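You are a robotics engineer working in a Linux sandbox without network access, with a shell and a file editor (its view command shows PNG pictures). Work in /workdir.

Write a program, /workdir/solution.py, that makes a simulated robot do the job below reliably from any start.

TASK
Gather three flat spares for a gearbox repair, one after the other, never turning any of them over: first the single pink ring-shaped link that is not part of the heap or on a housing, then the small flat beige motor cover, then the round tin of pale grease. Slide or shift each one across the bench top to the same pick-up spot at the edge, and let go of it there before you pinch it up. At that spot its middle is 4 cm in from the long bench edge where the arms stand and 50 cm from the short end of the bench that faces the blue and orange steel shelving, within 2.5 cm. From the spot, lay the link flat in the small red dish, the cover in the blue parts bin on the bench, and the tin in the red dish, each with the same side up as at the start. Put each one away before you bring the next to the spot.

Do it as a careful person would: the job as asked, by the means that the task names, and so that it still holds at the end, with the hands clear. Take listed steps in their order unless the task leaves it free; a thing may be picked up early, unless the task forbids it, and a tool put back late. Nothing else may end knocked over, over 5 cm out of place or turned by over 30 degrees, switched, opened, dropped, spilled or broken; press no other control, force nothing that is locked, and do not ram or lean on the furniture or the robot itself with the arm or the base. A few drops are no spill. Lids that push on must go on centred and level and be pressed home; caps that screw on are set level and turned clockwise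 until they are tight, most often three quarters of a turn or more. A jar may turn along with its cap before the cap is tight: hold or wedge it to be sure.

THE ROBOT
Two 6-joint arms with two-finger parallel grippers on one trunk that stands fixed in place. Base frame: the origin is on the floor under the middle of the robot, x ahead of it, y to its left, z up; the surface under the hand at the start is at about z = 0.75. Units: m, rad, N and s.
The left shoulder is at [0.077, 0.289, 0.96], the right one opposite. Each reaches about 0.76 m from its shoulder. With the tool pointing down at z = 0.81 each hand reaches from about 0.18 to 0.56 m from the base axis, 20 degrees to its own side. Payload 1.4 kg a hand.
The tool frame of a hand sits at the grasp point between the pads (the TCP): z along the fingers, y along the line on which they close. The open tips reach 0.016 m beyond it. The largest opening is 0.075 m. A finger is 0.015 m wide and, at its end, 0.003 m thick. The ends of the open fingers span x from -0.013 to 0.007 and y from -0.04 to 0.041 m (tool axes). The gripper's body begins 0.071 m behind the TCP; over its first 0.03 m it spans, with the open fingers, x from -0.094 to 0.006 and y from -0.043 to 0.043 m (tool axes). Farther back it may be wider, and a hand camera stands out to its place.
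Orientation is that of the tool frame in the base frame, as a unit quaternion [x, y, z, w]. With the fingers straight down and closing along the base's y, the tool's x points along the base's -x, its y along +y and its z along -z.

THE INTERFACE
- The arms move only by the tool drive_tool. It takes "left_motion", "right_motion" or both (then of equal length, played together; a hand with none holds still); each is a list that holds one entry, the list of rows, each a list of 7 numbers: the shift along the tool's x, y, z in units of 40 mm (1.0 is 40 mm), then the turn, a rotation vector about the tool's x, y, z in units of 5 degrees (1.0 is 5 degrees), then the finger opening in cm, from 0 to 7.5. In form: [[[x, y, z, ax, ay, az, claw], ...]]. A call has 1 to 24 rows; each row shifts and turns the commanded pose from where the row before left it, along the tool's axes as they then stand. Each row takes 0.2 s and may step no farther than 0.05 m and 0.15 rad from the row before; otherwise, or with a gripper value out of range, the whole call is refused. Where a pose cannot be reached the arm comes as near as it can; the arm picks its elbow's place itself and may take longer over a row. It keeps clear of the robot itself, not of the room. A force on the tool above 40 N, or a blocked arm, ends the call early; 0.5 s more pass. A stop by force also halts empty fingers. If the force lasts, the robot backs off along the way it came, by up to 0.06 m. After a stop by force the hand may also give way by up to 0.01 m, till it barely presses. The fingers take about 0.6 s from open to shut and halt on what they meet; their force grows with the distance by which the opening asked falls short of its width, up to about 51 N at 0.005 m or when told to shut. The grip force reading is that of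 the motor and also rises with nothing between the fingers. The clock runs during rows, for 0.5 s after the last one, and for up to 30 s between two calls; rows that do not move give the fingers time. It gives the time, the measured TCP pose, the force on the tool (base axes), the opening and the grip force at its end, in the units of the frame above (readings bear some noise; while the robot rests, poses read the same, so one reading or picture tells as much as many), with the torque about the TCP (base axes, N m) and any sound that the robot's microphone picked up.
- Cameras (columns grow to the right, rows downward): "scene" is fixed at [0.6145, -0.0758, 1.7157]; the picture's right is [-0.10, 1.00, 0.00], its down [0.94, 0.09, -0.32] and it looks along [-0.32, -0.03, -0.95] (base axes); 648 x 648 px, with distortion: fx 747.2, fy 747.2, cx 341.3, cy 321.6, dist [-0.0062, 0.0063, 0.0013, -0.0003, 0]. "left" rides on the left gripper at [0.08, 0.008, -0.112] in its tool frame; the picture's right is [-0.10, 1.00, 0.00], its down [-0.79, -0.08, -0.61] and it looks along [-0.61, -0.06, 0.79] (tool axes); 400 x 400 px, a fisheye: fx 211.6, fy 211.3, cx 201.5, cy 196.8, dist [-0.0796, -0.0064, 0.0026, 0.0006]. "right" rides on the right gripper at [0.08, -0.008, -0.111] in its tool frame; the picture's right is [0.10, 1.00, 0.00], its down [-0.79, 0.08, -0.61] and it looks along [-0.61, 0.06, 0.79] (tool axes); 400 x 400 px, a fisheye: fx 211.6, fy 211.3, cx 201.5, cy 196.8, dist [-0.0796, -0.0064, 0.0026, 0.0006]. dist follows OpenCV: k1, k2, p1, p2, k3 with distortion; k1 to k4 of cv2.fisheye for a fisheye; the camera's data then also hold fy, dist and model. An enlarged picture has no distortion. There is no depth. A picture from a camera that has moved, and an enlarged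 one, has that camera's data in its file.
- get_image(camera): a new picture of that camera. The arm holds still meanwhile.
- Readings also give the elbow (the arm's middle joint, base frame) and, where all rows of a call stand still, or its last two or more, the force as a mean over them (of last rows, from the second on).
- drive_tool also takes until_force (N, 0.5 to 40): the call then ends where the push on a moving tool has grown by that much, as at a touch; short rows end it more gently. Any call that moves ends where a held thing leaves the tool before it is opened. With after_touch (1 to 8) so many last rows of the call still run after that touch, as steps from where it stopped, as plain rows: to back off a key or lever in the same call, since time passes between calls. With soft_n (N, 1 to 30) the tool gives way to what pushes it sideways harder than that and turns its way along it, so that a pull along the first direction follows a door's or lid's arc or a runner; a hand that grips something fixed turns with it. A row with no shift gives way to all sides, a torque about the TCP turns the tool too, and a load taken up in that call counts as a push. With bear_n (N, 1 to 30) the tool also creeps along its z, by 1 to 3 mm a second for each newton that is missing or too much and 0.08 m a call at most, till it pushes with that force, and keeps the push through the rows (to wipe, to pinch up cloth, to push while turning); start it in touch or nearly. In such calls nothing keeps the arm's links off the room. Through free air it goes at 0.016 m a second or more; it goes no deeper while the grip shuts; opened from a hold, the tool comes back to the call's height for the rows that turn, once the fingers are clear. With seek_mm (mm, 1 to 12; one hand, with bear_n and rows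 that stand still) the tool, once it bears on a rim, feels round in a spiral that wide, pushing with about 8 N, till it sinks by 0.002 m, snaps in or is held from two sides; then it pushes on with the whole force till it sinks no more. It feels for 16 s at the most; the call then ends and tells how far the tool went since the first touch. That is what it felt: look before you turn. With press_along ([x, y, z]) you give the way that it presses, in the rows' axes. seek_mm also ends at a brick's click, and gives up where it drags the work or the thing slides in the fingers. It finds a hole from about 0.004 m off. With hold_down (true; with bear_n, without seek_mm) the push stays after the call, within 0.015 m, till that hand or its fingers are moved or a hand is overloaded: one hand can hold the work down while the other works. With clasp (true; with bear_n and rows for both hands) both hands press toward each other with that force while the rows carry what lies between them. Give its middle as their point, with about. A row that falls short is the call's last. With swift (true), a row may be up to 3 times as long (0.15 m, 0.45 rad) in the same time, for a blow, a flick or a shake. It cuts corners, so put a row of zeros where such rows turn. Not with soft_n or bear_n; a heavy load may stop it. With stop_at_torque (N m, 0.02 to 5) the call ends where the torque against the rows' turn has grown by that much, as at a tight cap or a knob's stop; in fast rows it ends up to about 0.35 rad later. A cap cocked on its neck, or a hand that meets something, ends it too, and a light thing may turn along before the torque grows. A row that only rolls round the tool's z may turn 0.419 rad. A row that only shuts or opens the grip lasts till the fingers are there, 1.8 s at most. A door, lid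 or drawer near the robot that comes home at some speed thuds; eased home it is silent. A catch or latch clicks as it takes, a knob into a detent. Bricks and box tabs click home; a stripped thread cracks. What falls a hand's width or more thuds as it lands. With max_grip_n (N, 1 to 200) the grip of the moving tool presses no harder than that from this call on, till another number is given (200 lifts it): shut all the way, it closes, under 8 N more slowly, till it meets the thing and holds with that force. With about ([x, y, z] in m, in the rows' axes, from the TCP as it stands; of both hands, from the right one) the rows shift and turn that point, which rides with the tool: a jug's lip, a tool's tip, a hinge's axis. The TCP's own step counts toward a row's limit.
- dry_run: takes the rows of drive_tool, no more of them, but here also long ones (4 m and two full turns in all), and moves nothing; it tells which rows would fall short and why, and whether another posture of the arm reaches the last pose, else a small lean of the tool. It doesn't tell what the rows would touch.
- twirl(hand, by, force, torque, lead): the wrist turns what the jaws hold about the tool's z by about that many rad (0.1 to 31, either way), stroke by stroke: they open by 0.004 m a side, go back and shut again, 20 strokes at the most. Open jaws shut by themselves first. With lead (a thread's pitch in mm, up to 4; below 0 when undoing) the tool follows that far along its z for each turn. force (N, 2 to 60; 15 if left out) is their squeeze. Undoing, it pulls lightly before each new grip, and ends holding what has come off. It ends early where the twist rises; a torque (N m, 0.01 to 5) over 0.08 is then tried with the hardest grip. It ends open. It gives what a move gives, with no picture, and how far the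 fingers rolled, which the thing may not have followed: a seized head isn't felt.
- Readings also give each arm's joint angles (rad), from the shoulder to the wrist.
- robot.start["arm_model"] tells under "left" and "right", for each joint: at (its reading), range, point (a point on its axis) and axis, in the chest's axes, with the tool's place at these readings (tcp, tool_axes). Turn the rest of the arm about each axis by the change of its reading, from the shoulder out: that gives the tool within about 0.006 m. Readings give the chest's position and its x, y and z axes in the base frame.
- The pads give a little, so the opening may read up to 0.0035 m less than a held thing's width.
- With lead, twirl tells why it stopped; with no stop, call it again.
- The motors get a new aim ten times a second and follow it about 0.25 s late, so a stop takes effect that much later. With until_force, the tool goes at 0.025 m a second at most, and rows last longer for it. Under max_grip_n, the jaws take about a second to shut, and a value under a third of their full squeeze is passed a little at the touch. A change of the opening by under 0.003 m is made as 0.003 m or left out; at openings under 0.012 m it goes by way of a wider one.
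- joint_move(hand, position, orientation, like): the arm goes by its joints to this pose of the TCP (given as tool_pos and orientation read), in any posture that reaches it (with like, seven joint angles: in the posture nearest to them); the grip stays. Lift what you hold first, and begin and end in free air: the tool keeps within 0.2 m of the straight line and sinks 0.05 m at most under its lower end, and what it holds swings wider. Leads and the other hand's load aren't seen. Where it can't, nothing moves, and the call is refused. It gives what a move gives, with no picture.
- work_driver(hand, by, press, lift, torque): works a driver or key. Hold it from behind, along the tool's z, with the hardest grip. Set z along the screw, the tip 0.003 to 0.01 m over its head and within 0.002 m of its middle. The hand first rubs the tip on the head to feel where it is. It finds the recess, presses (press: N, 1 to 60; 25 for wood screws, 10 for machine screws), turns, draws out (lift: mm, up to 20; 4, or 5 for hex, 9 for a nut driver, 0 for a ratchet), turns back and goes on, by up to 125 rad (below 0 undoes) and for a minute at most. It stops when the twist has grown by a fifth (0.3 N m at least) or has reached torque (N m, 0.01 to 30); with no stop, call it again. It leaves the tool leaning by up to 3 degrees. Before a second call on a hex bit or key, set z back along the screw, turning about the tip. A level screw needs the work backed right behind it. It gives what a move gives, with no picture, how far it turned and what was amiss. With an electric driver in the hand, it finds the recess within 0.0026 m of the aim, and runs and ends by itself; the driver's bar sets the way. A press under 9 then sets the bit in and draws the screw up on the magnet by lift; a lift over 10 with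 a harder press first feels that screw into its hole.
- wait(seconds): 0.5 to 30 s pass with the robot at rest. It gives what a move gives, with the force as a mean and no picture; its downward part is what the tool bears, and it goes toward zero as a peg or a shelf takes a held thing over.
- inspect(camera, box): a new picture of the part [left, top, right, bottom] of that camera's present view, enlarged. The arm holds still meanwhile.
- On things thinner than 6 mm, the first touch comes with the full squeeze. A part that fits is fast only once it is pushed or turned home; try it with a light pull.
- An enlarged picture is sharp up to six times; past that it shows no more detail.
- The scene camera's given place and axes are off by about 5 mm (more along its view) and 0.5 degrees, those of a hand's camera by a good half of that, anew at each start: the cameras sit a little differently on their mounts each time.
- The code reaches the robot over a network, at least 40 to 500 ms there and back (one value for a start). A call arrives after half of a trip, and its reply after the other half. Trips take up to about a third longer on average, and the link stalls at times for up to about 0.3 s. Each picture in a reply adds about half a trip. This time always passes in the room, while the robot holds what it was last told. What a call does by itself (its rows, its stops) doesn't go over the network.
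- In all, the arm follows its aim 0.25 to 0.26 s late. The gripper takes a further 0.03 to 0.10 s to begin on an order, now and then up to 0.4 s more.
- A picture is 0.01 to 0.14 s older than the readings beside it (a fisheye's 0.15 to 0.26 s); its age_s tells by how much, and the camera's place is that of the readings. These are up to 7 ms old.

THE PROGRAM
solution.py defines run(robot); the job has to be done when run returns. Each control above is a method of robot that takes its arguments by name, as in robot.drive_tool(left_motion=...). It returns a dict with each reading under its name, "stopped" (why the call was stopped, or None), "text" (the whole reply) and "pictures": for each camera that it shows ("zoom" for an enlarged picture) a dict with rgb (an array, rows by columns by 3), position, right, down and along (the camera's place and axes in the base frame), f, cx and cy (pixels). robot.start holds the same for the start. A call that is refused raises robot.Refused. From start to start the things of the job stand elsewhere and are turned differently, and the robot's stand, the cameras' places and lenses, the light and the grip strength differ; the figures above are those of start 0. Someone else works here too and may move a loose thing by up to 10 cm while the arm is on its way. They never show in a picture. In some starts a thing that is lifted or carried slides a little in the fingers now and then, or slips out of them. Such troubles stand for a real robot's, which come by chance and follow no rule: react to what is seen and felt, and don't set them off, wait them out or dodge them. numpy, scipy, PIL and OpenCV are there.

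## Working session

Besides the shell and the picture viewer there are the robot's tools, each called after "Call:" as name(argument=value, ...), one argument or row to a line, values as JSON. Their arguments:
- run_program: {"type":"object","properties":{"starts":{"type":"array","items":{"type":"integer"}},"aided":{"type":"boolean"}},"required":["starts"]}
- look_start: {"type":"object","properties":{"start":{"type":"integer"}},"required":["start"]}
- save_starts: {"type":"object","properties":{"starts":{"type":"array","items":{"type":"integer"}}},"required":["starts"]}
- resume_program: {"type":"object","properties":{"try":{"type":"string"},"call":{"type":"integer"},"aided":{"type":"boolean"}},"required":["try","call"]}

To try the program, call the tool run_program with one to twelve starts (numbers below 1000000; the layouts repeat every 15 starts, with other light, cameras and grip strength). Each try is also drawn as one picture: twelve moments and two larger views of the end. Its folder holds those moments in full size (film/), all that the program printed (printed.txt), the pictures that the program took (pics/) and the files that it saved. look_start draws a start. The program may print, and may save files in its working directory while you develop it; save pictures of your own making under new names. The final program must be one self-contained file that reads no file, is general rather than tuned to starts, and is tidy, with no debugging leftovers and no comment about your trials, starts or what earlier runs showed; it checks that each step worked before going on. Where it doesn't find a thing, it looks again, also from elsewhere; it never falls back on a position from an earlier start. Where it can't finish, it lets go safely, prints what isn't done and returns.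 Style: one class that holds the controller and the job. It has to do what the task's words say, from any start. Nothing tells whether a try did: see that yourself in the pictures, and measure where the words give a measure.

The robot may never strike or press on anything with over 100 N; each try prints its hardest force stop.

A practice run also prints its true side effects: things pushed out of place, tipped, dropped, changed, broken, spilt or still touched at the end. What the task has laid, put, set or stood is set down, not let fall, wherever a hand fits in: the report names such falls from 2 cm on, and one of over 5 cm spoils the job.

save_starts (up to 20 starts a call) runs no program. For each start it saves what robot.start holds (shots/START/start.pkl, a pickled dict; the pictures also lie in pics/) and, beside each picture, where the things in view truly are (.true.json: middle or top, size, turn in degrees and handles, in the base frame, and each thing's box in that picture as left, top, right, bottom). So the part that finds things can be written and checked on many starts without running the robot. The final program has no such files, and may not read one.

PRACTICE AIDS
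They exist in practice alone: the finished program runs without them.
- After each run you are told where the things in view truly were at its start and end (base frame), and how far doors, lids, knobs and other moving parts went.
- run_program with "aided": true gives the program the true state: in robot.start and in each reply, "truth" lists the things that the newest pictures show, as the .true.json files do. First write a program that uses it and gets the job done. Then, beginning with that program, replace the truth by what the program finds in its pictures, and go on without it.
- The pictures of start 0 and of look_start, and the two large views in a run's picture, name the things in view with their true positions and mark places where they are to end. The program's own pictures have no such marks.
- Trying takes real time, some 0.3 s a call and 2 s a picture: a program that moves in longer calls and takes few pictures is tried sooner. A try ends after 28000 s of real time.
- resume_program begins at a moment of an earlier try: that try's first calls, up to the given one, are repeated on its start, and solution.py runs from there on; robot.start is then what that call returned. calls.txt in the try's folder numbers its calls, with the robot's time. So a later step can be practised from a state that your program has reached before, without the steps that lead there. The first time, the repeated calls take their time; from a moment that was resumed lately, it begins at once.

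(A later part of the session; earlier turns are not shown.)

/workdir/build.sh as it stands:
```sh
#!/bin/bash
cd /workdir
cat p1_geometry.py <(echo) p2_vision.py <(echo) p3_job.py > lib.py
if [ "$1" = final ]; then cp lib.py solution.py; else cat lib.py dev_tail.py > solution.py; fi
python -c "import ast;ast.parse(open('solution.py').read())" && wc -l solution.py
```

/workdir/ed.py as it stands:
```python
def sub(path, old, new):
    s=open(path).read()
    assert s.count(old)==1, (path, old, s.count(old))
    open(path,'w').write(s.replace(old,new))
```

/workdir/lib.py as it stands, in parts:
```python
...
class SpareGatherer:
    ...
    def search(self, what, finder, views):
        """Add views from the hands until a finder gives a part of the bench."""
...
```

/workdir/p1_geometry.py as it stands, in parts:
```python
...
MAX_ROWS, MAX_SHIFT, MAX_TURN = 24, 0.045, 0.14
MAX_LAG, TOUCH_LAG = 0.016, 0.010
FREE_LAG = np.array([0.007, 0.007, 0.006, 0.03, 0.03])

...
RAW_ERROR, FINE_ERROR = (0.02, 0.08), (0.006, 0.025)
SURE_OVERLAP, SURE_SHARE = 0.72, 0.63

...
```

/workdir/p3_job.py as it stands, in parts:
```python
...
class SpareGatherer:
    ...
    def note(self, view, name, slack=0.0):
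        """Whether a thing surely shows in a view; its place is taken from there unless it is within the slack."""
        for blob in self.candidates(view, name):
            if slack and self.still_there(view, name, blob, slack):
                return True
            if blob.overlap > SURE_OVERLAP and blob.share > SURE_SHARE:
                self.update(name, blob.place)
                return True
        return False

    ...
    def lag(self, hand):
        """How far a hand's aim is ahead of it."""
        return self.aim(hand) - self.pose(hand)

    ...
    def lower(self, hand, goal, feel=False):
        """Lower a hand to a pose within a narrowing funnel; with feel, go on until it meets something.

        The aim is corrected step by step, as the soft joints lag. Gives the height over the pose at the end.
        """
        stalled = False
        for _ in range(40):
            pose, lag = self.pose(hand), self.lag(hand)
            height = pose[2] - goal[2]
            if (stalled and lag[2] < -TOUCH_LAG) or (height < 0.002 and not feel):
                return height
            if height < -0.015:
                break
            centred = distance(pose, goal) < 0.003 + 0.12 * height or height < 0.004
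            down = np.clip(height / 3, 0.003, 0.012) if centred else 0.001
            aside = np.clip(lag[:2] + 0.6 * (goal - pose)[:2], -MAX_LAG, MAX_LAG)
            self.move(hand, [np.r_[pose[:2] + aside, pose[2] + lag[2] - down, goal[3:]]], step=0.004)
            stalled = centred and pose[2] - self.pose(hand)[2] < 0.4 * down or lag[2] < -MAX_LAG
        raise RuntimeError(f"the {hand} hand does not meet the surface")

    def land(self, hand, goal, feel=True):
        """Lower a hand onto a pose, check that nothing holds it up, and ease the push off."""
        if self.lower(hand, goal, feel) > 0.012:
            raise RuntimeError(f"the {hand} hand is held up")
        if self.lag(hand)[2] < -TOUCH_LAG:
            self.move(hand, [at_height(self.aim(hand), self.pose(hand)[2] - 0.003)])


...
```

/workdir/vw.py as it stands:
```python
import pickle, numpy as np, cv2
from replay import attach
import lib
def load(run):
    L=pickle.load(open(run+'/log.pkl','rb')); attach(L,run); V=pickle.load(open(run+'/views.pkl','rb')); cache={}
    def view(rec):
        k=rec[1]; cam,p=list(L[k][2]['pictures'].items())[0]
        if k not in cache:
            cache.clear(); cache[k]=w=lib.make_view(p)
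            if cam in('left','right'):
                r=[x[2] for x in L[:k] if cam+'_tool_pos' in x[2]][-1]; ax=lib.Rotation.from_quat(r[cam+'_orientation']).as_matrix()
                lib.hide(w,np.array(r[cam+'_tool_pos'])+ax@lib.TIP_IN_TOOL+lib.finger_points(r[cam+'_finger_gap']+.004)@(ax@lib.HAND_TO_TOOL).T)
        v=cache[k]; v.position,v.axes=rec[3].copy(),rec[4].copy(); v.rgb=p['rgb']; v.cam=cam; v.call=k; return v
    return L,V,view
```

```bash
cd /workdir && cat t_note2.py; cat summ.py; ls runs | tail -30
```

```text
import sys
from lib import *
from vw import load
for run in sys.argv[1:]:
    L,V,view=load(run); j=SpareGatherer(SimpleNamespace(start=L[0][2])); seen=set()
    P0,T0=[(r[5],r[6]) for r in V if r[0]=='fit'][0]
    for r in V:
        if r[0]!='note' or (r[1],r[2]) in seen: continue
        seen.add((r[1],r[2])); v=view(r); j.places=dict(r[5]); n=r[2]
        for b in j.candidates(v,n)[:1]:
            if b.overlap>SURE and b.share<0.8 and n in r[6]:
                off=np.mean([P0[k][:2]-T0[k][:2] for k in P0 if k in T0],axis=0)
                print(f'{b.share:.2f} {b.overlap:.2f}',run[5:],r[1],v.cam,n,((b.place[:2]-r[6][n][:2]-off)*1000).round(1))
"""summ.py RUNDIR... : judge aided runs from the truth in their logs"""
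import sys, pickle, re, numpy as np
NAME={'crank link':'link','motor cover':'cover','grease tin':'tin','reject dish':'dish','pin bin':'bin'}
REST={'link':.752,'cover':.756,'tin':.760}
for run in sys.argv[1:]:
    L=pickle.load(open(run+'/log.pkl','rb')); dev=open(run+'/dev.txt').read().split('\n')
    T={}; H=[]; spot=None; first={}
    for n,k,r in L:
        for t in r.get('truth') or []:
            if t['name'] in NAME and 'centre' in t:
                T[NAME[t['name']]]=np.r_[t['centre'],t.get('yaw',0),t.get('tilt',0)]; first.setdefault(NAME[t['name']],T[NAME[t['name']]])
            if 'strip' in t['name']: spot=np.array([t['top'][0]-.095,t['top'][1]-.35])
        H.append(dict(T))
    phase=None; call=0; segs=[]
    for line in dev:
        m=re.match(r'    (\d+) ',line)
        if m:
            call=int(m.group(1))
            if segs: segs[-1]['end']=call
        elif line.startswith('== slide_to_spot') or line.startswith('== put_away'): segs.append(dict(kind=line.split()[1],name=line.split()[2],start=call,end=call,rel=None,pinch=None,bad=''))
        elif line.startswith('== release') and segs and segs[-1]['rel'] is None: segs[-1]['rel']=call
        elif line.startswith('== withdraw') and segs and 'stop' not in segs[-1]: segs[-1]['stop']=call
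        elif line.startswith('  !! slide_to') or line.startswith('  !! put_away'): segs[-1]['bad']=line[5:].split(' ',1)[1][:70]
    out=[]
    for s in segs:
        n=s['name']; ks=[k for k in range(s['start'],s.get('stop',s['end'])+1) if n in H[k]]; a=np.array([H[k][n] for k in ks])
        if s['bad']: out.append(f"  {s['kind'][:3]} {n} @{s['start']} !! {s['bad']} -> {np.round(a[-1][:3]*1000)} t{a[-1][4]:.0f}"); continue
        if s['kind'].startswith('slide'):
            out.append(f"  sli {n} err {np.linalg.norm(a[-1,:2]-spot)*1000 if spot is not None else -1:.0f} lift {(a[:,2].max()-REST[n])*1000:.0f} tilt {a[:,4].max():.0f}")
        else:
            b=H[s['rel']+1][n]; out.append(f"  put {n} drop {(b[2]-a[-1,2])*1000:.0f} z {a[-1,2]*1000:.0f} t{a[-1,4]:.0f}/{a[:,4].max():.0f}")
    def loc(n,c):
        d=T[n][:2]-T[c][:2]; y=np.radians(T[c][3]); return f'{n} {(d[0]*np.cos(y)+d[1]*np.sin(y))*1000:.0f},{(d[1]*np.cos(y)-d[0]*np.sin(y))*1000:.0f},z{T[n][2]*1000:.0f},t{T[n][4]:.0f}'
    F=max(np.linalg.norm(r[h+'_wrist_force']) for n,k,r in L for h in('left','right') if h+'_wrist_force' in r)
    print(run.split('/')[-1],f't{[r for n,k,r in L if "time_s" in r][-1]["time_s"]:.0f} F{F:.0f} |',loc('link','dish'),loc('cover','bin'),loc('tin','dish'),'| moved',*[f'{c} {np.linalg.norm(T[c][:2]-first[c][:2])*1000:.0f}/{T[c][3]-first[c][3]:.0f}' for c in('dish','bin')],'SHORT' if any('SHORT' in l for l in dev) else '')
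    print('   '+''.join(o if '!!' not in o else '\n   '+o+'\n   ' for o in out))
021_start53
021_start66
021_start69
021_start71
021_start73
021_start76
021_start77
021_start81
022_start100
022_start101
022_start90
022_start91
022_start92
022_start93
022_start94
022_start95
022_start96
022_start97
022_start98
022_start99
023_start106
023_start111
023_start113
023_start115
023_start121
023_start128
023_start136
023_start151
023_start61
023_start91
```

```bash
cd /workdir && grep -n "held up" runs/023_start91/dev.txt | head; grep -n "==\|!!\|hover_over\|plan_" runs/023_start91/dev.txt | cut -c1-200 | head -80
```

```text
171:  !! put_away the right hand is held up
2:== withdraw
17:== calibrate left
26:== calibrate right
40:== withdraw
42:== locate
45:== slide_to_spot link dish
46:   plan_slide right [446.5 -83.9 750.0 131 0] cost 9.7 path [349.6 -188.7 750.0 123 0] [294.4 -57.1 750.0 116 0] (2.6s)
55:   hover_over right [446.8 -83.8 750.0 131 0] cost 9.7 (3.4s)
56:== pinch link
57:   plan_approach [-8.5 -8.5 11.0] (0.0s)
105:== release right
110:== withdraw
114:== locate
119:== put_away link dish
127:   hover_over right [291.1 -52.5 751.6 118 17] cost 4.8 (1.6s)
128:== pinch link
129:   plan_approach [0.0 0.0 11.0] (0.0s)
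158:== carry link
168:== carry link
171:  !! put_away the right hand is held up
172:== withdraw
179:== release right
186:== locate
191:== slide_to_spot link dish
192:   plan_slide right [292.9 -52.9 750.0 121 0] cost 5.0 path [318.4 -51.8 750.0 -44 0] [295.4 -62.9 750.0 -44 0] (2.0s)
200:   hover_over right [293.2 -53.0 750.0 121 0] cost 5.0 (2.6s)
201:== pinch link
202:   plan_approach [0.0 0.0 11.0] (0.0s)
255:== release right
260:== withdraw
263:== locate
268:== put_away link dish
276:   hover_over right [297.9 -66.1 751.1 138 12] cost 4.2 (1.2s)
277:== pinch link
278:   plan_approach [0.0 0.0 11.0] (0.0s)
295:== carry link
313:== release right
322:== withdraw
325:== locate
332:== withdraw
333:== locate
336:== slide_to_spot cover bin
337:   plan_slide left [385.4 -55.4 754.1 -35 12] cost 0.4 path [339.7 -57.8 754.1 -50 12] [294.0 -60.2 754.1 -65 12] (1.4s)
345:   hover_over left [385.5 -55.8 754.1 -35 12] cost 0.4 (1.9s)
346:== pinch cover
347:   plan_approach [0.0 0.0 17.0] (0.0s)
374:== release left
379:== withdraw
382:== locate
385:== put_away cover bin
393:   hover_over right [291.6 -59.3 753.0 115 0] cost 0.0 (0.7s)
394:== pinch cover
395:   plan_approach [0.0 0.0 17.0] (0.0s)
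410:== carry cover
432:== release right
441:== withdraw
443:== locate
446:== withdraw
447:== locate
450:== slide_to_spot tin dish
451:   plan_slide left [317.8 151.3 758.0 -114 0] cost 2.3 path [305.9 45.5 758.0 -114 0] [294.0 -60.2 758.0 -114 0] (1.6s)
460:   hover_over left [317.7 151.2 758.0 -114 0] cost 2.3 (2.3s)
461:== pinch tin
462:   plan_approach [0.0 0.0 20.0] (0.0s)
497:== release left
502:== withdraw
505:== locate
510:== put_away tin dish
518:   hover_over right [291.8 -58.5 759.6 75 17] cost 2.1 (1.5s)
519:== pinch tin
520:   plan_approach [0.0 0.0 20.0] (0.0s)
544:== carry tin
562:== release right
571:== withdraw
574:== locate
577:== withdraw
```

```bash
cd /workdir && sed -n 156,186p runs/023_start91/dev.txt | cut -c1-220; sed -n 293,322p runs/023_start91/dev.txt | cut -c1-220
```

```text
   note link () True [292.7 -59.9 750.0 101 1] d[-2.3 -5.9] cands 0.86/0.92/0.86 (0.1s)
    107 t134 r n2 [290.2 -54.7 751.6 118 17] lag [-1.0 0.9 3.6] g14.3/6 F [-2 -1  1]   |link [293.0 -54.0 753.0] y91 t0
== carry link
    108 t140 r n24 [431.3 3.8 799.8 30 18] lag [-60.0 38.7 5.2] g14.3/6 F [-5 -3  1]   |link [429.0 11.0 801.0] y2 t1
    109 t142 r n8 [490.0 -33.7 801.0 30 18] lag [-1.3 1.1 6.4] g14.3/6 F [-7 -3  0]   |link [487.0 -25.0 802.0] y2 t1
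    110 get_image scene 
   survey dish?[484.7 -15.0 750.0 105 1] d[-4.3 -9.0] bin[531.7 -218.3 750.0 11 1] d[-3.3 -8.3] link?[484.6 -35.7 750.0 15 1] d[-2.4 -10.7] cover[385.4 -55.4 750.0 145 1] d[-4.6 -6.4] tin[317.8 151.3 750.0 36 1] d[-4.2 -
    111 get_image right 
   align right dish,bin,cover,tin d [-2.3 -0.0 0.8] shift [-3.1 -7.1 -1.7] turn [-3.9 -0.8  1.7]
   note dish (0.004,) True [484.7 -15.0 750.0 105 1] d[-4.3 -9.0] cands 0.95/1.02/0.95 (0.1s)
    112 t144 r n4 [488.8 -35.1 785.4 30 17] lag [-2.3 0.4 2.0] g14.3/6 F [5 4 0]   |link [488.0 -27.0 785.0] y2 t0
    113 t146 r n3 [493.0 -33.0 783.9 30 18] lag [0.4 2.4 10.4] g14.3/6 F [-2 -1  2]   |link [492.0 -25.0 785.0] y2 t1
== carry link
    114 t151 r n24 [318.5 -26.0 783.9 90 17] lag [27.5 28.3 14.3] g14.3/6 F [ 4  4 -2]   |link [322.0 -24.0 783.0] y63 t2
    115 t153 r n7 [291.3 -52.2 775.9 118 17] lag [0.2 2.1 6.3] g14.3/6 F [-2 -2  2]   |link [297.0 -51.0 776.0] y91 t3
  !! put_away the right hand is held up
== withdraw
    116 t155 r n3 [291.1 -52.3 767.1 118 17] lag [0.0 2.0 6.1] g14.3/6 F [-2  1  2]   |link [296.0 -51.0 767.0] y91 t3
    117 t156 r n2 [290.7 -52.4 761.2 118 17] lag [-0.5 1.9 5.9] g14.3/6 F [-2 -1  2]   |link [296.0 -51.0 761.0] y91 t3
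    118 t157 r n1 [291.8 -52.3 757.2 118 17] lag [0.2 1.9 5.6] g14.3/6 F [0 1 2]   |link [297.0 -51.0 758.0] y91 t3
    119 t158 r n1 [291.5 -52.8 753.8 118 17] lag [0.3 1.4 5.2] g14.3/6 F [-3 -2  2]   |link [297.0 -51.0 754.0] y91 t3
    120 t158 r n1 [292.6 -51.2 752.8 118 17] lag [1.4 2.6 7.2] g14.3/6 F [0 1 3]   |link [298.0 -50.0 753.0] y91 t3
    121 t159 r n1 [294.3 -49.3 752.7 118 17] lag [3.9 5.1 10.1] g14.3/6 F [0 0 4]   |link [300.0 -48.0 753.0] y91 t4
== release right
    122 t160 r n1 [291.8 -51.7 754.7 118 17] lag [-2.5 -2.4 2.1] g14.3/6 F [-2 -2  0]   |link [297.0 -51.0 755.0] y91 t2
    123 t162 r n2 [292.5 -50.6 755.6 118 17] lag [-1.7 -1.2 2.9] g20.4/0 F [-2 -2  1]   |link [297.0 -51.0 752.0] y91 t0
    124 t163 r n5 [292.1 -50.1 787.0 118 17] lag [-4.1 -3.4 -3.6] g20.4/0 F [-1  0 -2]  
    125 t165 r n2 [292.5 -49.6 787.6 118 17] lag [-3.7 -2.9 -3.1] g32.3/0 F [ 1  1 -2]  
    126 t166 r n5 [293.7 -49.9 851.5 118 17] lag [-2.5 -3.2 -3.5] g32.3/0 F [-3 -2 -3]  
    127 t170 r n17 [248.1 -449.2 985.5 0 0] lag [-1.9 0.8 0.5] g74.8/0 F [-2  3 -2]  
== locate
   note link () True [296.5 -63.2 750.0 -56 1] d[-6.5 -8.2] cands 0.86/1.07/0.86 (0.1s)
    204 t264 r n2 [295.8 -66.9 751.1 137 12] lag [-0.5 1.5 3.5] g14.5/6 F [0 2 1]   |link [302.0 -57.0 753.0] y-84 t6
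== carry link
    205 t270 r n24 [438.5 6.6 800.6 39 13] lag [-45.1 43.0 6.4] g14.5/6 F [-8 -6 -1]   |link [445.0 11.0 801.0] y177 t8
    206 t272 r n7 [481.5 -34.0 801.7 15 13] lag [-2.2 2.4 7.6] g14.5/7 F [-7 -4  0]   |link [486.0 -31.0 803.0] y154 t8
    207 get_image scene 
   survey dish?[484.7 -15.0 750.0 105 1] d[-4.3 -9.0] bin[531.7 -218.3 750.0 11 1] d[-3.3 -8.3] link?[483.7 -34.4 750.0 -179 1] d[-2.3 -3.4] cover[385.4 -55.4 750.0 145 1] d[-4.6 -6.4] tin[317.8 151.3 750.0 36 1] d[-4.2 
    208 get_image right 
   align right dish,bin,cover d [-1.0 -1.2 -1.2] shift [-2.4 -7.6 -3.0] turn [-3.5 -1.   2. ]
   note dish (0.004,) True [484.7 -15.0 750.0 105 1] d[-4.3 -9.0] cands 0.98/1.00/0.98 (0.0s)
    209 t274 r n4 [482.9 -35.2 786.5 15 12] lag [-1.7 3.1 5.5] g14.5/6 F [3 3 1]   |link [489.0 -31.0 788.0] y154 t8
    210 t276 r n3 [485.0 -36.0 780.9 15 13] lag [0.0 2.9 10.4] g14.5/6 F [-4 -1  2]   |link [491.0 -32.0 783.0] y154 t8
    211 t277 r n3 [484.5 -36.4 772.8 15 13] lag [0.4 2.7 10.9] g14.5/7 F [0 0 1]   |link [491.0 -33.0 775.0] y154 t8
    212 t278 r n2 [484.0 -36.2 767.7 15 13] lag [0.4 2.9 11.7] g14.5/6 F [-4 -1  1]   |link [491.0 -33.0 770.0] y154 t8
    213 t279 r n2 [483.4 -36.8 762.9 15 13] lag [0.0 2.4 11.1] g14.5/7 F [-3 -2  2]   |link [490.0 -34.0 765.0] y154 t8
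    214 t280 r n1 [483.6 -37.1 759.7 15 13] lag [0.1 1.8 10.9] g14.5/6 F [2 2 1]   |link [490.0 -34.0 762.0] y154 t8
    215 t281 r n1 [483.4 -36.5 756.6 15 13] lag [-0.1 2.0 10.7] g14.5/6 F [-3 -4  2]   |link [490.0 -34.0 759.0] y154 t8
    216 t282 r n1 [483.7 -36.3 754.8 15 13] lag [0.0 2.2 11.9] g14.5/6 F [0 0 2]   |link [490.0 -33.0 757.0] y154 t8
    217 t283 r n1 [483.9 -36.2 754.3 15 13] lag [0.3 2.3 14.5] g14.5/6 F [2 1 3]  
    218 t284 r n1 [483.9 -36.2 754.8 15 13] lag [0.3 2.3 3.5] g14.5/6 F [-4 -1  2]  
== release right
    219 t285 r n1 [483.1 -35.9 755.6 15 13] lag [-0.8 0.3 0.8] g14.5/7 F [ 8  5 -1]   |link [490.0 -34.0 757.0] y154 t7
    220 t286 r n2 [482.3 -35.8 754.9 15 13] lag [-1.6 0.4 0.1] g20.6/0 F [4 2 0]   |link [489.0 -32.0 756.0] y154 t0 |dish [489.0 -5.0 762.0] y-74 t0
    221 t288 r n5 [479.8 -38.0 785.1 15 12] lag [-4.2 -2.9 -6.5] g20.6/0 F [ 7  4 -3]   |link [489.0 -33.0 756.0] y155 t0
    222 t289 r n2 [479.7 -37.6 784.9 14 12] lag [-4.3 -2.5 -6.7] g32.5/0 F [ 0  0 -2]  
    223 t290 r n1 [480.0 -37.4 803.4 14 12] lag [-4.0 -2.3 -6.6] g32.5/0 F [ 0  0 -3]  
    224 get_image right 
   align right dish,bin,cover d [2.0 -2.1 -0.9] shift [-0.4 -9.7 -3.9] turn [-4.  -0.2  1.7]
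   note link () True [485.8 -39.0 754.0 169 1] d[-3.2 -6.0] cands 0.93/1.11/0.93 (0.2s)
== withdraw
```

```bash
cd /workdir && sed -i 's/if b.overlap>SURE and b.share<0.8/if b.overlap>SURE_OVERLAP and b.share<0.7/' t_note2.py && timeout 560 python t_note2.py runs/023_start* 2>&1 | sort | head -60
```

```text
0.38 0.89 023_start136 322 right link [64.6 75.3]
0.50 0.98 023_start106 313 zoom dish [ 0.1 -0.7]
0.61 0.98 023_start106 264 right tin [-1.6  0. ]
0.69 0.94 023_start151 121 right cover [-0.3 -0.1]
0.70 0.85 023_start113 87 left tin [-0.3 -0.2]
```

```bash
cd /workdir && cat t_lag.py; grep -h "note .* cands" runs/02[0-3]_start*/dev.txt runs/019_start*/dev.txt | python -c "
import sys,re
from collections import Counter
rows=[]
for l in sys.stdin:
    m=re.search(r'note (\w+) \((.*?)\) (True|False)(.*) cands ([\d.]+)/([\d.]+)',l)
    if m:
        o,s=float(m.group(5)),float(m.group(6))
        if o+s<1.62: rows.append((o,s,m.group(1),m.group(2),m.group(3),m.group(4)[-22:]))
for r in sorted(rows,key=lambda r:r[0]+r[1]): print(r)
" | tail -70
```

```text
import sys,re,numpy as np
rows=[]
for run in sys.argv[1:]:
    dev=open(run+'/dev.txt').read().split('\n'); ph=None; seq=[]
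    for l in dev:
        if l.startswith('=='): ph=l; seq=[]
        m=re.match(r'    (\d+) t\d+ (.) n(\d+) \[(\S+) (\S+) (\S+) .*lag \[(\S+) (\S+) (\S+)\] g',l)
        if not m: seq=[]; continue
        z,lz=float(m[6]),float(m[9]); seq.append((int(m[1]),z,lz,int(m[3])))
        if len(seq)>=2 and seq[-1][3]<=4 and seq[-2][3]<=4:
            a,b=seq[-2:]; cmd=(a[1]-a[2])-(b[1]-b[2]); mv=a[1]-b[1]
            if cmd>2 and mv>0.5*cmd: rows.append((a[2],run[5:],a[0],a[1],ph,round(cmd,1),round(mv,1)))
rows.sort(key=lambda r:-r[0]); print(len(rows),np.percentile([r[0] for r in rows],[50,90,99]))
for r in rows[:14]: print(*r)
(0.89, 0.38, 'link', '0.004,', 'True', '4.0 16 1] d[-0.8 11.1]')
(0.92, 0.38, 'link', '', 'False', ' ')
(0.73, 0.62, 'link', '', 'False', ' ')
(0.73, 0.62, 'dish', '', 'False', ' ')
(0.79, 0.57, 'dish', '', 'False', ' ')
(0.75, 0.63, 'dish', '', 'False', ' ')
(0.95, 0.47, 'tin', '0.004,', 'True', '0.0 145 1] d[-2.1 7.8]')
(0.64, 0.79, 'link', '', 'False', ' ')
(0.84, 0.63, 'cover', '0.004,', 'True', '.0 145 1] d[-4.6 -6.4]')
(0.98, 0.5, 'dish', '', 'False', ' ')
(0.84, 0.66, 'dish', '0.004,', 'True', '0.0 113 1] d[1.4 -4.6]')
(0.78, 0.72, 'link', '', 'True', '50.0 121 1] d[1.6 2.7]')
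(0.52, 0.99, 'tin', '0.004,', 'True', '.0 137 1] d[-6.5 -3.3]')
(0.85, 0.7, 'tin', '0.004,', 'True', '.0 155 1] d[-12.1 0.4]')
(0.88, 0.7, 'bin', '0.004,', 'True', '.0 86 1] d[-13.3 -0.1]')
(0.51, 1.07, 'cover', '', 'False', ' ')
(0.54, 1.04, 'cover', '', 'False', ' ')
(0.98, 0.61, 'tin', '', 'False', ' ')
(0.79, 0.81, 'tin', '0.004,', 'True', '50.0 154 1] d[2.5 0.8]')
```

```bash
cd /workdir && python t_lag.py runs/019_start* runs/02[0-3]_start*; grep -c "held up" runs/019_start*/dev.txt runs/02[0-3]_start*/dev.txt | grep -v ":0"
```

```text
2929 [ 5.3  7.8 10. ]
11.7 023_start91 212 767.7 == carry link 4.2 4.8
11.1 023_start91 213 762.9 == carry link 3.0 3.2
10.9 020_start71 165 776.5 == carry cover 6.1 7.0
10.9 023_start91 211 772.8 == carry link 5.9 5.1
10.9 023_start91 214 759.7 == carry link 2.9 3.1
10.8 023_start106 278 770.6 == pinch tin 4.2 5.9
10.8 023_start91 385 761.6 == carry tin 3.0 2.7
10.7 023_start151 352 776.8 == carry tin 4.4 4.5
10.7 023_start91 215 756.6 == carry link 3.0 1.8
10.7 023_start91 287 819.2 == carry cover 12.0 12.0
10.7 023_start91 288 807.2 == carry cover 12.0 12.6
10.6 022_start93 122 783.4 == carry link 9.8 9.9
10.6 023_start121 119 764.5 == carry link 3.0 3.9
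10.6 023_start151 353 772.3 == carry tin 2.9 4.5
runs/020_start61/dev.txt:2
runs/022_start91/dev.txt:14
runs/023_start91/dev.txt:1
```

```bash
cd /workdir && python - <<'E'
from ed import sub
sub('p1_geometry.py',"MAX_LAG, TOUCH_LAG = 0.016, 0.010\n","MAX_LAG, BLOCKED_LAG, TOUCH_LAG = 0.016, 0.013, 0.010\nLANDING_SLACK = 0.012\n")
sub('p1_geometry.py',"SURE_OVERLAP, SURE_SHARE = 0.72, 0.63","SURE_OVERLAP, SURE_SUM = 0.72, 1.45")
sub('p3_job.py',"if blob.overlap > SURE_OVERLAP and blob.share > SURE_SHARE:","if blob.overlap > SURE_OVERLAP and blob.overlap + blob.share > SURE_SUM:")
sub('p3_job.py',"""            if (stalled and lag[2] < -TOUCH_LAG) or (height < 0.002 and not feel):
""","""            touches = stalled and -lag[2] > (TOUCH_LAG if height < LANDING_SLACK else BLOCKED_LAG)
            if touches or (height < 0.002 and not feel):
""")
sub('p3_job.py',"down = np.clip(height / 3, 0.003, 0.012) if centred else 0.001","down = np.clip(height / 3, 0.003, 0.003 if stalled else 0.012) if centred else 0.001")
sub('p3_job.py',"if self.lower(hand, goal, feel) > 0.012:","if self.lower(hand, goal, feel) > LANDING_SLACK:")
E
./build.sh dev
```

```text
1382 solution.py
```

Call:
run_program(
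  starts=[165,167,168,169,170,171,172,174,175,177,178,179],
  aided=true,
)

```text
start 165: the program ran to its end; ended at 583 s after 380 calls; force stops 0; side effects: none; picture: runs/024_start165/film.png
truly, at the start (base frame, m): crank link middle [0.416, -0.078, 0.752], turned 80.0 degrees; bare bench strip top [0.395, 0.25, 0.75], turned 90.0 degrees; reject dish top [0.484, 0.013, 0.754], turned 74.0 degrees; motor cover middle [0.291, -0.012, 0.756], turned -152.0 degrees; pin bin top [0.555, -0.252, 0.754], turned 93.0 degrees; grease tin middle [0.35, 0.065, 0.76], turned -95.0 degrees; reject dish middle [0.484, 0.013, 0.762], turned 74.0 degrees; pin bin middle [0.555, -0.252, 0.787], turned 93.0 degrees
truly, at the end (base frame, m): crank link middle [0.472, -0.005, 0.756], turned 136.0 degrees; bare bench strip top [0.395, 0.25, 0.75], turned 90.0 degrees; reject dish top [0.484, 0.013, 0.754], turned 74.0 degrees; motor cover middle [0.497, -0.27, 0.76], turned -176.0 degrees; pin bin top [0.555, -0.252, 0.754], turned 93.0 degrees; grease tin middle [0.491, 0.026, 0.764], turned 6.0 degrees; pin bin middle [0.555, -0.252, 0.787], turned 93.0 degrees; bare housing middle [0.611, 0.396, 0.761], turned 81.0 degrees
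truly, parts that move: count key slides from 0 (shut) to 2 (open) mm: -0 at the start, -0 to -0 on the way, -0 at the end; contact arm turns from -4 (shut) to 100 (open) degrees: 100 at the start, 100 to 100 on the way, 100 at the end
Trouble with the link: the left hand stopped (stopped in row 3 (left hand): the held thing left the tool; the commanded pose is now the measured one).
Trouble with the tin: the left hand stopped (stopped in row 7 (left hand): the held thing left the tool; the commanded pose is now the measured one).
The link lies in the dish.
The cover lies in the bin.
The tin lies in the dish.

start 167: the program ran to its end; ended at 301 s after 268 calls; force stops 0; side effects: none; picture: runs/024_start167/film.png
truly, at the start (base frame, m): crank link middle [0.466, -0.073, 0.752], turned -53.0 degrees; bare bench strip top [0.445, 0.3, 0.75], turned 90.0 degrees; reject dish top [0.535, 0.091, 0.754], turned 3.0 degrees; motor cover middle [0.383, 0.011, 0.756], turned -143.0 degrees; pin bin top [0.606, -0.209, 0.754], turned 1.0 degrees; grease tin middle [0.385, 0.112, 0.76], turned -42.0 degrees; reject dish middle [0.535, 0.091, 0.762], turned 3.0 degrees; pin bin middle [0.606, -0.209, 0.787], turned 1.0 degrees
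truly, at the end (base frame, m): crank link middle [0.51, 0.093, 0.756], turned 66.0 degrees; bare bench strip top [0.445, 0.3, 0.75], turned 90.0 degrees; reject dish top [0.536, 0.091, 0.754], turned 3.0 degrees; motor cover middle [0.592, -0.235, 0.76], turned -179.0 degrees; pin bin top [0.606, -0.209, 0.754], turned 1.0 degrees; grease tin middle [0.548, 0.091, 0.764], turned -47.0 degrees
truly, parts that move: count key slides from 0 (shut) to 2 (open) mm: -0 at the start, -0 to -0 on the way, -0 at the end; zero key slides from 0 (shut) to 2 (open) mm: -0 at the start, -0 to -0 on the way, -0 at the end; contact arm turns from -4 (shut) to 100 (open) degrees: 100 at the start, 100 to 100 on the way, 100 at the end
The link lies in the dish.
The cover lies in the bin.
The tin lies in the dish.

start 168: the program ran to its end; ended at 439 s after 293 calls; force stops 0; side effects: none; picture: runs/024_start168/film.png
truly, at the start (base frame, m): crank link middle [0.313, -0.159, 0.752], turned -90.0 degrees; bare bench strip top [0.345, 0.25, 0.75], turned 90.0 degrees; reject dish top [0.426, -0.05, 0.754], turned 170.0 degrees; motor cover middle [0.257, 0.021, 0.756], turned -39.0 degrees; pin bin top [0.484, -0.285, 0.754], turned -74.0 degrees; grease tin middle [0.289, 0.094, 0.76], turned -31.0 degrees; pin bin middle [0.484, -0.285, 0.787], turned -74.0 degrees; reject dish middle [0.426, -0.05, 0.762], turned 170.0 degrees; rubber stamp middle [0.65, -0.37, 0.789], turned -180.0 degrees; marker pen middle [0.61, -0.02, 0.759], turned 102.0 degrees; ink pad middle [0.575, -0.475, 0.758], turned 90.0 degrees
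truly, at the end (base frame, m): crank link middle [0.451, -0.061, 0.756], turned -130.0 degrees; bare bench strip top [0.345, 0.25, 0.75], turned 90.0 degrees; reject dish top [0.429, -0.051, 0.754], turned 171.0 degrees; motor cover middle [0.442, -0.298, 0.76], turned 16.0 degrees; pin bin top [0.484, -0.285, 0.754], turned -74.0 degrees; grease tin middle [0.419, -0.052, 0.764], turned -50.0 degrees; pin bin middle [0.484, -0.285, 0.787], turned -74.0 degrees; bare housing middle [0.561, 0.396, 0.761], turned 81.0 degrees; ink pad middle [0.575, -0.475, 0.758], turned 90.0 degrees; bare housing middle [0.559, 0.647, 0.761], turned 94.0 degrees; screw tray middle [0.615, 0.525, 0.758], turned 93.0 degrees
truly, parts that move: count key slides from 0 (shut) to 2 (open) mm: -0 at the start, -0 to -0 on the way, -0 at the end; contact arm turns from -4 (shut) to 100 (open) degrees: 100 at the start, 100 to 100 on the way, 100 at the end
The link lies in the dish.
The cover lies in the bin.
The tin lies in the dish.

start 169: the program ran to its end; ended at 332 s after 282 calls; force stops 0; side effects: none; picture: runs/024_start169/film.png
truly, at the start (base frame, m): crank link middle [0.362, -0.142, 0.752], turned -179.0 degrees; bare bench strip top [0.345, 0.3, 0.75], turned 90.0 degrees; reject dish top [0.427, 0.019, 0.754], turned 58.0 degrees; motor cover middle [0.266, 0.013, 0.756], turned 40.0 degrees; pin bin top [0.508, -0.19, 0.754], turned -5.0 degrees; grease tin middle [0.316, 0.084, 0.76], turned 87.0 degrees; reject dish middle [0.427, 0.019, 0.762], turned 58.0 degrees; pin bin middle [0.508, -0.19, 0.787], turned -5.0 degrees; marker pen middle [0.61, 0.03, 0.759], turned 102.0 degrees
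truly, at the end (base frame, m): crank link middle [0.407, -0.002, 0.756], turned 120.0 degrees; bare bench strip top [0.345, 0.3, 0.75], turned 90.0 degrees; reject dish top [0.427, 0.019, 0.754], turned 58.0 degrees; motor cover middle [0.51, -0.158, 0.76], turned -96.0 degrees; pin bin top [0.508, -0.19, 0.754], turned -5.0 degrees; grease tin middle [0.428, 0.021, 0.764], turned 144.0 degrees; bare housing middle [0.561, 0.446, 0.761], turned 81.0 degrees; ink pad middle [0.575, -0.425, 0.758], turned 90.0 degrees; pin bin middle [0.508, -0.19, 0.787], turned -5.0 degrees
truly, parts that move: count key slides from 0 (shut) to 2 (open) mm: -0 at the start, -0 to -0 on the way, -0 at the end; zero key slides from 0 (shut) to 2 (open) mm: -0 at the start, -0 to -0 on the way, -0 at the end; contact arm turns from -4 (shut) to 100 (open) degrees: 100 at the start, 100 to 100 on the way, 100 at the end
The link lies in the dish.
The cover lies in the bin.
The tin lies in the dish.

start 170: the program ran to its end; ended at 485 s after 319 calls; force stops 0; side effects: none; picture: runs/024_start170/film.png
truly, at the start (base frame, m): crank link middle [0.371, -0.053, 0.752], turned -104.0 degrees; bare bench strip top [0.345, 0.35, 0.75], turned 90.0 degrees; reject dish top [0.45, 0.075, 0.754], turned 62.0 degrees; motor cover middle [0.232, 0.078, 0.756], turned -60.0 degrees; pin bin top [0.564, -0.122, 0.754], turned 112.0 degrees; grease tin middle [0.314, 0.101, 0.76], turned -28.0 degrees; reject dish middle [0.45, 0.075, 0.762], turned 62.0 degrees; pin bin middle [0.564, -0.122, 0.787], turned 112.0 degrees; marker pen middle [0.61, 0.08, 0.759], turned 102.0 degrees; rubber stamp middle [0.65, -0.27, 0.789], turned -180.0 degrees; ink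 pad middle [0.575, -0.375, 0.758], turned 90.0 degrees
truly, at the end (base frame, m): crank link middle [0.467, 0.092, 0.756], turned -56.0 degrees; bare bench strip top [0.345, 0.35, 0.75], turned 90.0 degrees; reject dish top [0.449, 0.073, 0.754], turned 62.0 degrees; motor cover middle [0.551, -0.175, 0.76], turned -65.0 degrees; pin bin top [0.564, -0.122, 0.754], turned 112.0 degrees; grease tin middle [0.444, 0.065, 0.764], turned 32.0 degrees; bare housing middle [0.561, 0.496, 0.761], turned 81.0 degrees; ink pad middle [0.575, -0.375, 0.758], turned 90.0 degrees
truly, parts that move: contact arm turns from -4 (shut) to 100 (open) degrees: 100 at the start, 100 to 100 on the way, 100 at the end; count key slides from 0 (shut) to 2 (open) mm: -0 at the start, -0 to -0 on the way, -0 at the end; zero key slides from 0 (shut) to 2 (open) mm: -0 at the start, -0 to -0 on the way, -0 at the end
Trouble with the cover: the right hand stopped (stopped in row 16 (right hand): the held thing left the tool; the commanded pose is now the measured one).
The link lies in the dish.
The cover lies in the bin.
The tin lies in the dish.

start 171: the program ran to its end; ended at 433 s after 381 calls; force stops 0; side effects: none; picture: runs/024_start171/film.png
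truly, at the start (base frame, m): crank link middle [0.477, 0.056, 0.752], turned -47.0 degrees; bare bench strip top [0.445, 0.35, 0.75], turned 90.0 degrees; reject dish top [0.555, 0.071, 0.754], turned -179.0 degrees; motor cover middle [0.391, 0.071, 0.756], turned 20.0 degrees; pin bin top [0.637, -0.109, 0.754], turned 100.0 degrees; grease tin middle [0.419, 0.226, 0.76], turned -131.0 degrees; reject dish middle [0.555, 0.071, 0.762], turned -179.0 degrees; pin bin middle [0.637, -0.109, 0.787], turned 100.0 degrees
truly, at the end (base frame, m): crank link middle [0.537, 0.078, 0.756], turned -102.0 degrees; bare bench strip top [0.445, 0.35, 0.75], turned 90.0 degrees; reject dish top [0.556, 0.071, 0.754], turned -179.0 degrees; motor cover middle [0.589, -0.133, 0.76], turned 11.0 degrees; pin bin top [0.637, -0.109, 0.754], turned 100.0 degrees; grease tin middle [0.572, 0.068, 0.764], turned -60.0 degrees
truly, parts that move: contact arm turns from -4 (shut) to 100 (open) degrees: 100 at the start, 100 to 100 on the way, 100 at the end
Trouble with the link: the left hand stopped (stopped in row 7 (left hand): the held thing left the tool; the commanded pose is now the measured one).
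Trouble with the tin: the left hand stopped (stopped in row 6 (left hand): the held thing left the tool; the commanded pose is now the measured one).
The link lies in the dish.
The cover lies in the bin.
The tin lies in the dish.

start 172: the program ran to its end; ended at 333 s after 270 calls; force stops 0; side effects: none; picture: runs/024_start172/film.png
truly, at the start (base frame, m): crank link middle [0.436, -0.006, 0.752], turned 150.0 degrees; bare bench strip top [0.395, 0.3, 0.75], turned 90.0 degrees; reject dish top [0.494, 0.077, 0.754], turned 21.0 degrees; motor cover middle [0.339, 0.055, 0.756], turned -74.0 degrees; pin bin top [0.615, -0.157, 0.754], turned 97.0 degrees; grease tin middle [0.334, 0.164, 0.76], turned 25.0 degrees; reject dish middle [0.494, 0.077, 0.762], turned 21.0 degrees; pin bin middle [0.615, -0.157, 0.787], turned 97.0 degrees; marker pen middle [0.66, 0.03, 0.759], turned 102.0 degrees
truly, at the end (base frame, m): crank link middle [0.472, 0.069, 0.756], turned 81.0 degrees; bare bench strip top [0.395, 0.3, 0.75], turned 90.0 degrees; reject dish top [0.496, 0.076, 0.754], turned 21.0 degrees; motor cover middle [0.576, -0.164, 0.76], turned -173.0 degrees; pin bin top [0.615, -0.157, 0.754], turned 97.0 degrees; grease tin middle [0.507, 0.081, 0.764], turned 118.0 degrees; bare housing middle [0.611, 0.446, 0.761], turned 81.0 degrees
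truly, parts that move: contact arm turns from -4 (shut) to 100 (open) degrees: 100 at the start, 100 to 100 on the way, 100 at the end
The link lies in the dish.
The cover lies in the bin.
The tin lies in the dish.

start 174: the program ran to its end; ended at 338 s after 316 calls; force stops 0; side effects: none; picture: runs/024_start174/film.png
truly, at the start (base frame, m): crank link middle [0.45, 0.001, 0.752], turned 6.0 degrees; bare bench strip top [0.395, 0.35, 0.75], turned 90.0 degrees; reject dish top [0.493, 0.095, 0.754], turned 114.0 degrees; motor cover middle [0.403, 0.184, 0.756], turned 95.0 degrees; pin bin top [0.603, -0.123, 0.754], turned -106.0 degrees; grease tin middle [0.396, 0.282, 0.76], turned 78.0 degrees; reject dish middle [0.493, 0.095, 0.762], turned 114.0 degrees; ink pad middle [0.625, -0.375, 0.758], turned 90.0 degrees
truly, at the end (base frame, m): crank link middle [0.486, 0.116, 0.756], turned -6.0 degrees; bare bench strip top [0.395, 0.35, 0.75], turned 90.0 degrees; reject dish top [0.494, 0.095, 0.754], turned 113.0 degrees; motor cover middle [0.553, -0.111, 0.76], turned -17.0 degrees; pin bin top [0.603, -0.123, 0.754], turned -106.0 degrees; grease tin middle [0.505, 0.082, 0.764], turned -171.0 degrees; bare housing middle [0.611, 0.496, 0.761], turned 81.0 degrees
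truly, parts that move: zero key slides from 0 (shut) to 2 (open) mm: -0 at the start, -0 to -0 on the way, -0 at the end; count key slides from 0 (shut) to 2 (open) mm: -0 at the start, -0 to -0 on the way, -0 at the end; contact arm turns from -4 (shut) to 100 (open) degrees: 100 at the start, 100 to 100 on the way, 100 at the end
The link lies in the dish.
The cover lies in the bin.
The tin lies in the dish.

start 175: the program ran to its end; ended at 333 s after 309 calls; force stops 0; side effects: none; picture: runs/024_start175/film.png
truly, at the start (base frame, m): crank link middle [0.344, -0.167, 0.752], turned -48.0 degrees; bare bench strip top [0.345, 0.25, 0.75], turned 90.0 degrees; reject dish top [0.471, -0.06, 0.754], turned -33.0 degrees; motor cover middle [0.262, 0.037, 0.756], turned 87.0 degrees; pin bin top [0.509, -0.246, 0.754], turned -80.0 degrees; grease tin middle [0.325, 0.059, 0.76], turned 105.0 degrees; pin bin middle [0.509, -0.246, 0.787], turned -80.0 degrees; reject dish middle [0.471, -0.06, 0.762], turned -33.0 degrees; rubber stamp middle [0.65, -0.37, 0.789], turned -180.0 degrees; ink pad middle [0.575, -0.475, 0.758], turned 90.0 degrees; marker pen middle [0.61, -0.02, 0.759], turned 102.0 degrees
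truly, at the end (base frame, m): crank link middle [0.486, -0.076, 0.756], turned 43.0 degrees; bare bench strip top [0.345, 0.25, 0.75], turned 90.0 degrees; reject dish top [0.471, -0.06, 0.754], turned -33.0 degrees; motor cover middle [0.469, -0.257, 0.76], turned 11.0 degrees; pin bin top [0.509, -0.246, 0.754], turned -80.0 degrees; grease tin middle [0.46, -0.056, 0.764], turned -2.0 degrees; bare housing middle [0.561, 0.396, 0.761], turned 81.0 degrees; pin bin middle [0.509, -0.246, 0.787], turned -80.0 degrees; ink pad middle [0.575, -0.475, 0.758], turned 90.0 degrees; bare housing middle [0.559, 0.647, 0.761], turned 94.0 degrees
truly, parts that move: count key slides from 0 (shut) to 2 (open) mm: -0 at the start, -0 to -0 on the way, -0 at the end; zero key slides from 0 (shut) to 2 (open) mm: -0 at the start, -0 to -0 on the way, -0 at the end; contact arm turns from -4 (shut) to 100 (open) degrees: 100 at the start, 100 to 100 on the way, 100 at the end
Trouble with the cover: the left hand stopped (stopped in row 2 (left hand): the held thing left the tool; the commanded pose is now the measured one).
The link lies in the dish.
The cover lies in the bin.
The tin lies in the dish.

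start 177: the program ran to its end; ended at 346 s after 289 calls; force stops 0; side effects: none; picture: runs/024_start177/film.png
truly, at the start (base frame, m): crank link middle [0.371, -0.095, 0.752], turned 133.0 degrees; bare bench strip top [0.345, 0.3, 0.75], turned 90.0 degrees; reject dish top [0.437, 0.015, 0.754], turned -114.0 degrees; motor cover middle [0.256, 0.061, 0.756], turned 7.0 degrees; pin bin top [0.508, -0.232, 0.754], turned 170.0 degrees; grease tin middle [0.248, 0.144, 0.76], turned 68.0 degrees; reject dish middle [0.437, 0.015, 0.762], turned -114.0 degrees; pin bin middle [0.508, -0.232, 0.787], turned 170.0 degrees; marker pen middle [0.61, 0.03, 0.759], turned 102.0 degrees
truly, at the end (base frame, m): crank link middle [0.427, -0.004, 0.756], turned 126.0 degrees; bare bench strip top [0.345, 0.3, 0.75], turned 90.0 degrees; reject dish top [0.438, 0.017, 0.754], turned -115.0 degrees; pin bin top [0.508, -0.232, 0.754], turned 170.0 degrees; grease tin middle [0.444, 0.025, 0.764], turned -32.0 degrees; pin bin middle [0.508, -0.232, 0.787], turned 170.0 degrees; bare housing middle [0.561, 0.446, 0.761], turned 81.0 degrees; ink pad middle [0.575, -0.425, 0.758], turned 90.0 degrees
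truly, parts that move: contact arm turns from -4 (shut) to 100 (open) degrees: 100 at the start, 100 to 100 on the way, 100 at the end; count key slides from 0 (shut) to 2 (open) mm: -0 at the start, -0 to -0 on the way, -0 at the end; zero key slides from 0 (shut) to 2 (open) mm: -0 at the start, -0 to -0 on the way, -0 at the end
The link lies in the dish.
The cover lies in the bin.
The tin lies in the dish.

start 178: the program ran to its end; ended at 401 s after 324 calls; force stops 0; side effects: none; picture: runs/024_start178/film.png
truly, at the start (base frame, m): crank link middle [0.448, -0.118, 0.752], turned -78.0 degrees; bare bench strip top [0.395, 0.3, 0.75], turned 90.0 degrees; reject dish top [0.487, 0.082, 0.754], turned 94.0 degrees; motor cover middle [0.344, 0.058, 0.756], turned -20.0 degrees; pin bin top [0.555, -0.238, 0.754], turned 178.0 degrees; grease tin middle [0.329, 0.127, 0.76], turned -96.0 degrees; reject dish middle [0.487, 0.082, 0.762], turned 94.0 degrees; pin bin middle [0.555, -0.238, 0.787], turned 178.0 degrees; marker pen middle [0.66, 0.03, 0.759], turned 102.0 degrees
truly, at the end (base frame, m): crank link middle [0.489, 0.106, 0.756], turned -23.0 degrees; bare bench strip top [0.395, 0.3, 0.75], turned 90.0 degrees; reject dish top [0.488, 0.082, 0.754], turned 94.0 degrees; motor cover middle [0.541, -0.249, 0.76], turned 178.0 degrees; pin bin top [0.555, -0.238, 0.754], turned 178.0 degrees; grease tin middle [0.488, 0.071, 0.764], turned -1.0 degrees; bare housing middle [0.611, 0.446, 0.761], turned 81.0 degrees; pin bin middle [0.555, -0.238, 0.787], turned 178.0 degrees
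truly, parts that move: count key slides from 0 (shut) to 2 (open) mm: -0 at the start, -0 to -0 on the way, -0 at the end; contact arm turns from -4 (shut) to 100 (open) degrees: 100 at the start, 100 to 100 on the way, 100 at the end
Trouble with the tin: the left hand stopped (stopped in row 13 (left hand): the held thing left the tool; the commanded pose is now the measured one).
The link lies in the dish.
The cover lies in the bin.
The tin lies in the dish.

start 179: the program ran to its end; ended at 322 s after 308 calls; force stops 0; side effects: none; picture: runs/024_start179/film.png
truly, at the start (base frame, m): crank link middle [0.386, -0.169, 0.752], turned 74.0 degrees; bare bench strip top [0.345, 0.3, 0.75], turned 90.0 degrees; reject dish top [0.433, 0.063, 0.754], turned -98.0 degrees; motor cover middle [0.305, 0.011, 0.756], turned 8.0 degrees; pin bin top [0.606, -0.186, 0.754], turned -177.0 degrees; grease tin middle [0.323, 0.121, 0.76], turned 136.0 degrees; reject dish middle [0.433, 0.063, 0.762], turned -98.0 degrees; pin bin middle [0.606, -0.186, 0.787], turned -177.0 degrees; marker pen middle [0.61, 0.03, 0.759], turned 102.0 degrees; rubber stamp middle [0.65, -0.32, 0.789], turned -180.0 degrees; ink pad middle [0.575, -0.425, 0.758], turned 90.0 degrees
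truly, at the end (base frame, m): crank link middle [0.427, 0.042, 0.756], turned 142.0 degrees; bare bench strip top [0.345, 0.3, 0.75], turned 90.0 degrees; reject dish top [0.433, 0.063, 0.754], turned -98.0 degrees; motor cover middle [0.584, -0.223, 0.76], turned 3.0 degrees; pin bin top [0.606, -0.186, 0.754], turned -177.0 degrees; grease tin middle [0.44, 0.078, 0.764], turned 82.0 degrees; bare housing middle [0.561, 0.446, 0.761], turned 81.0 degrees; ink pad middle [0.575, -0.425, 0.758], turned 90.0 degrees
truly, parts that move: count key slides from 0 (shut) to 2 (open) mm: -0 at the start, -0 to -0 on the way, -0 at the end; zero key slides from 0 (shut) to 2 (open) mm: -0 at the start, -0 to -0 on the way, -0 at the end; contact arm turns from -4 (shut) to 100 (open) degrees: 100 at the start, 100 to 100 on the way, 100 at the end
Trouble with the link: the left hand stopped (stopped in row 3 (left hand): the held thing left the tool; the commanded pose is now the measured one).
The link lies in the dish.
The cover lies in the bin.
The tin lies in the dish.
```

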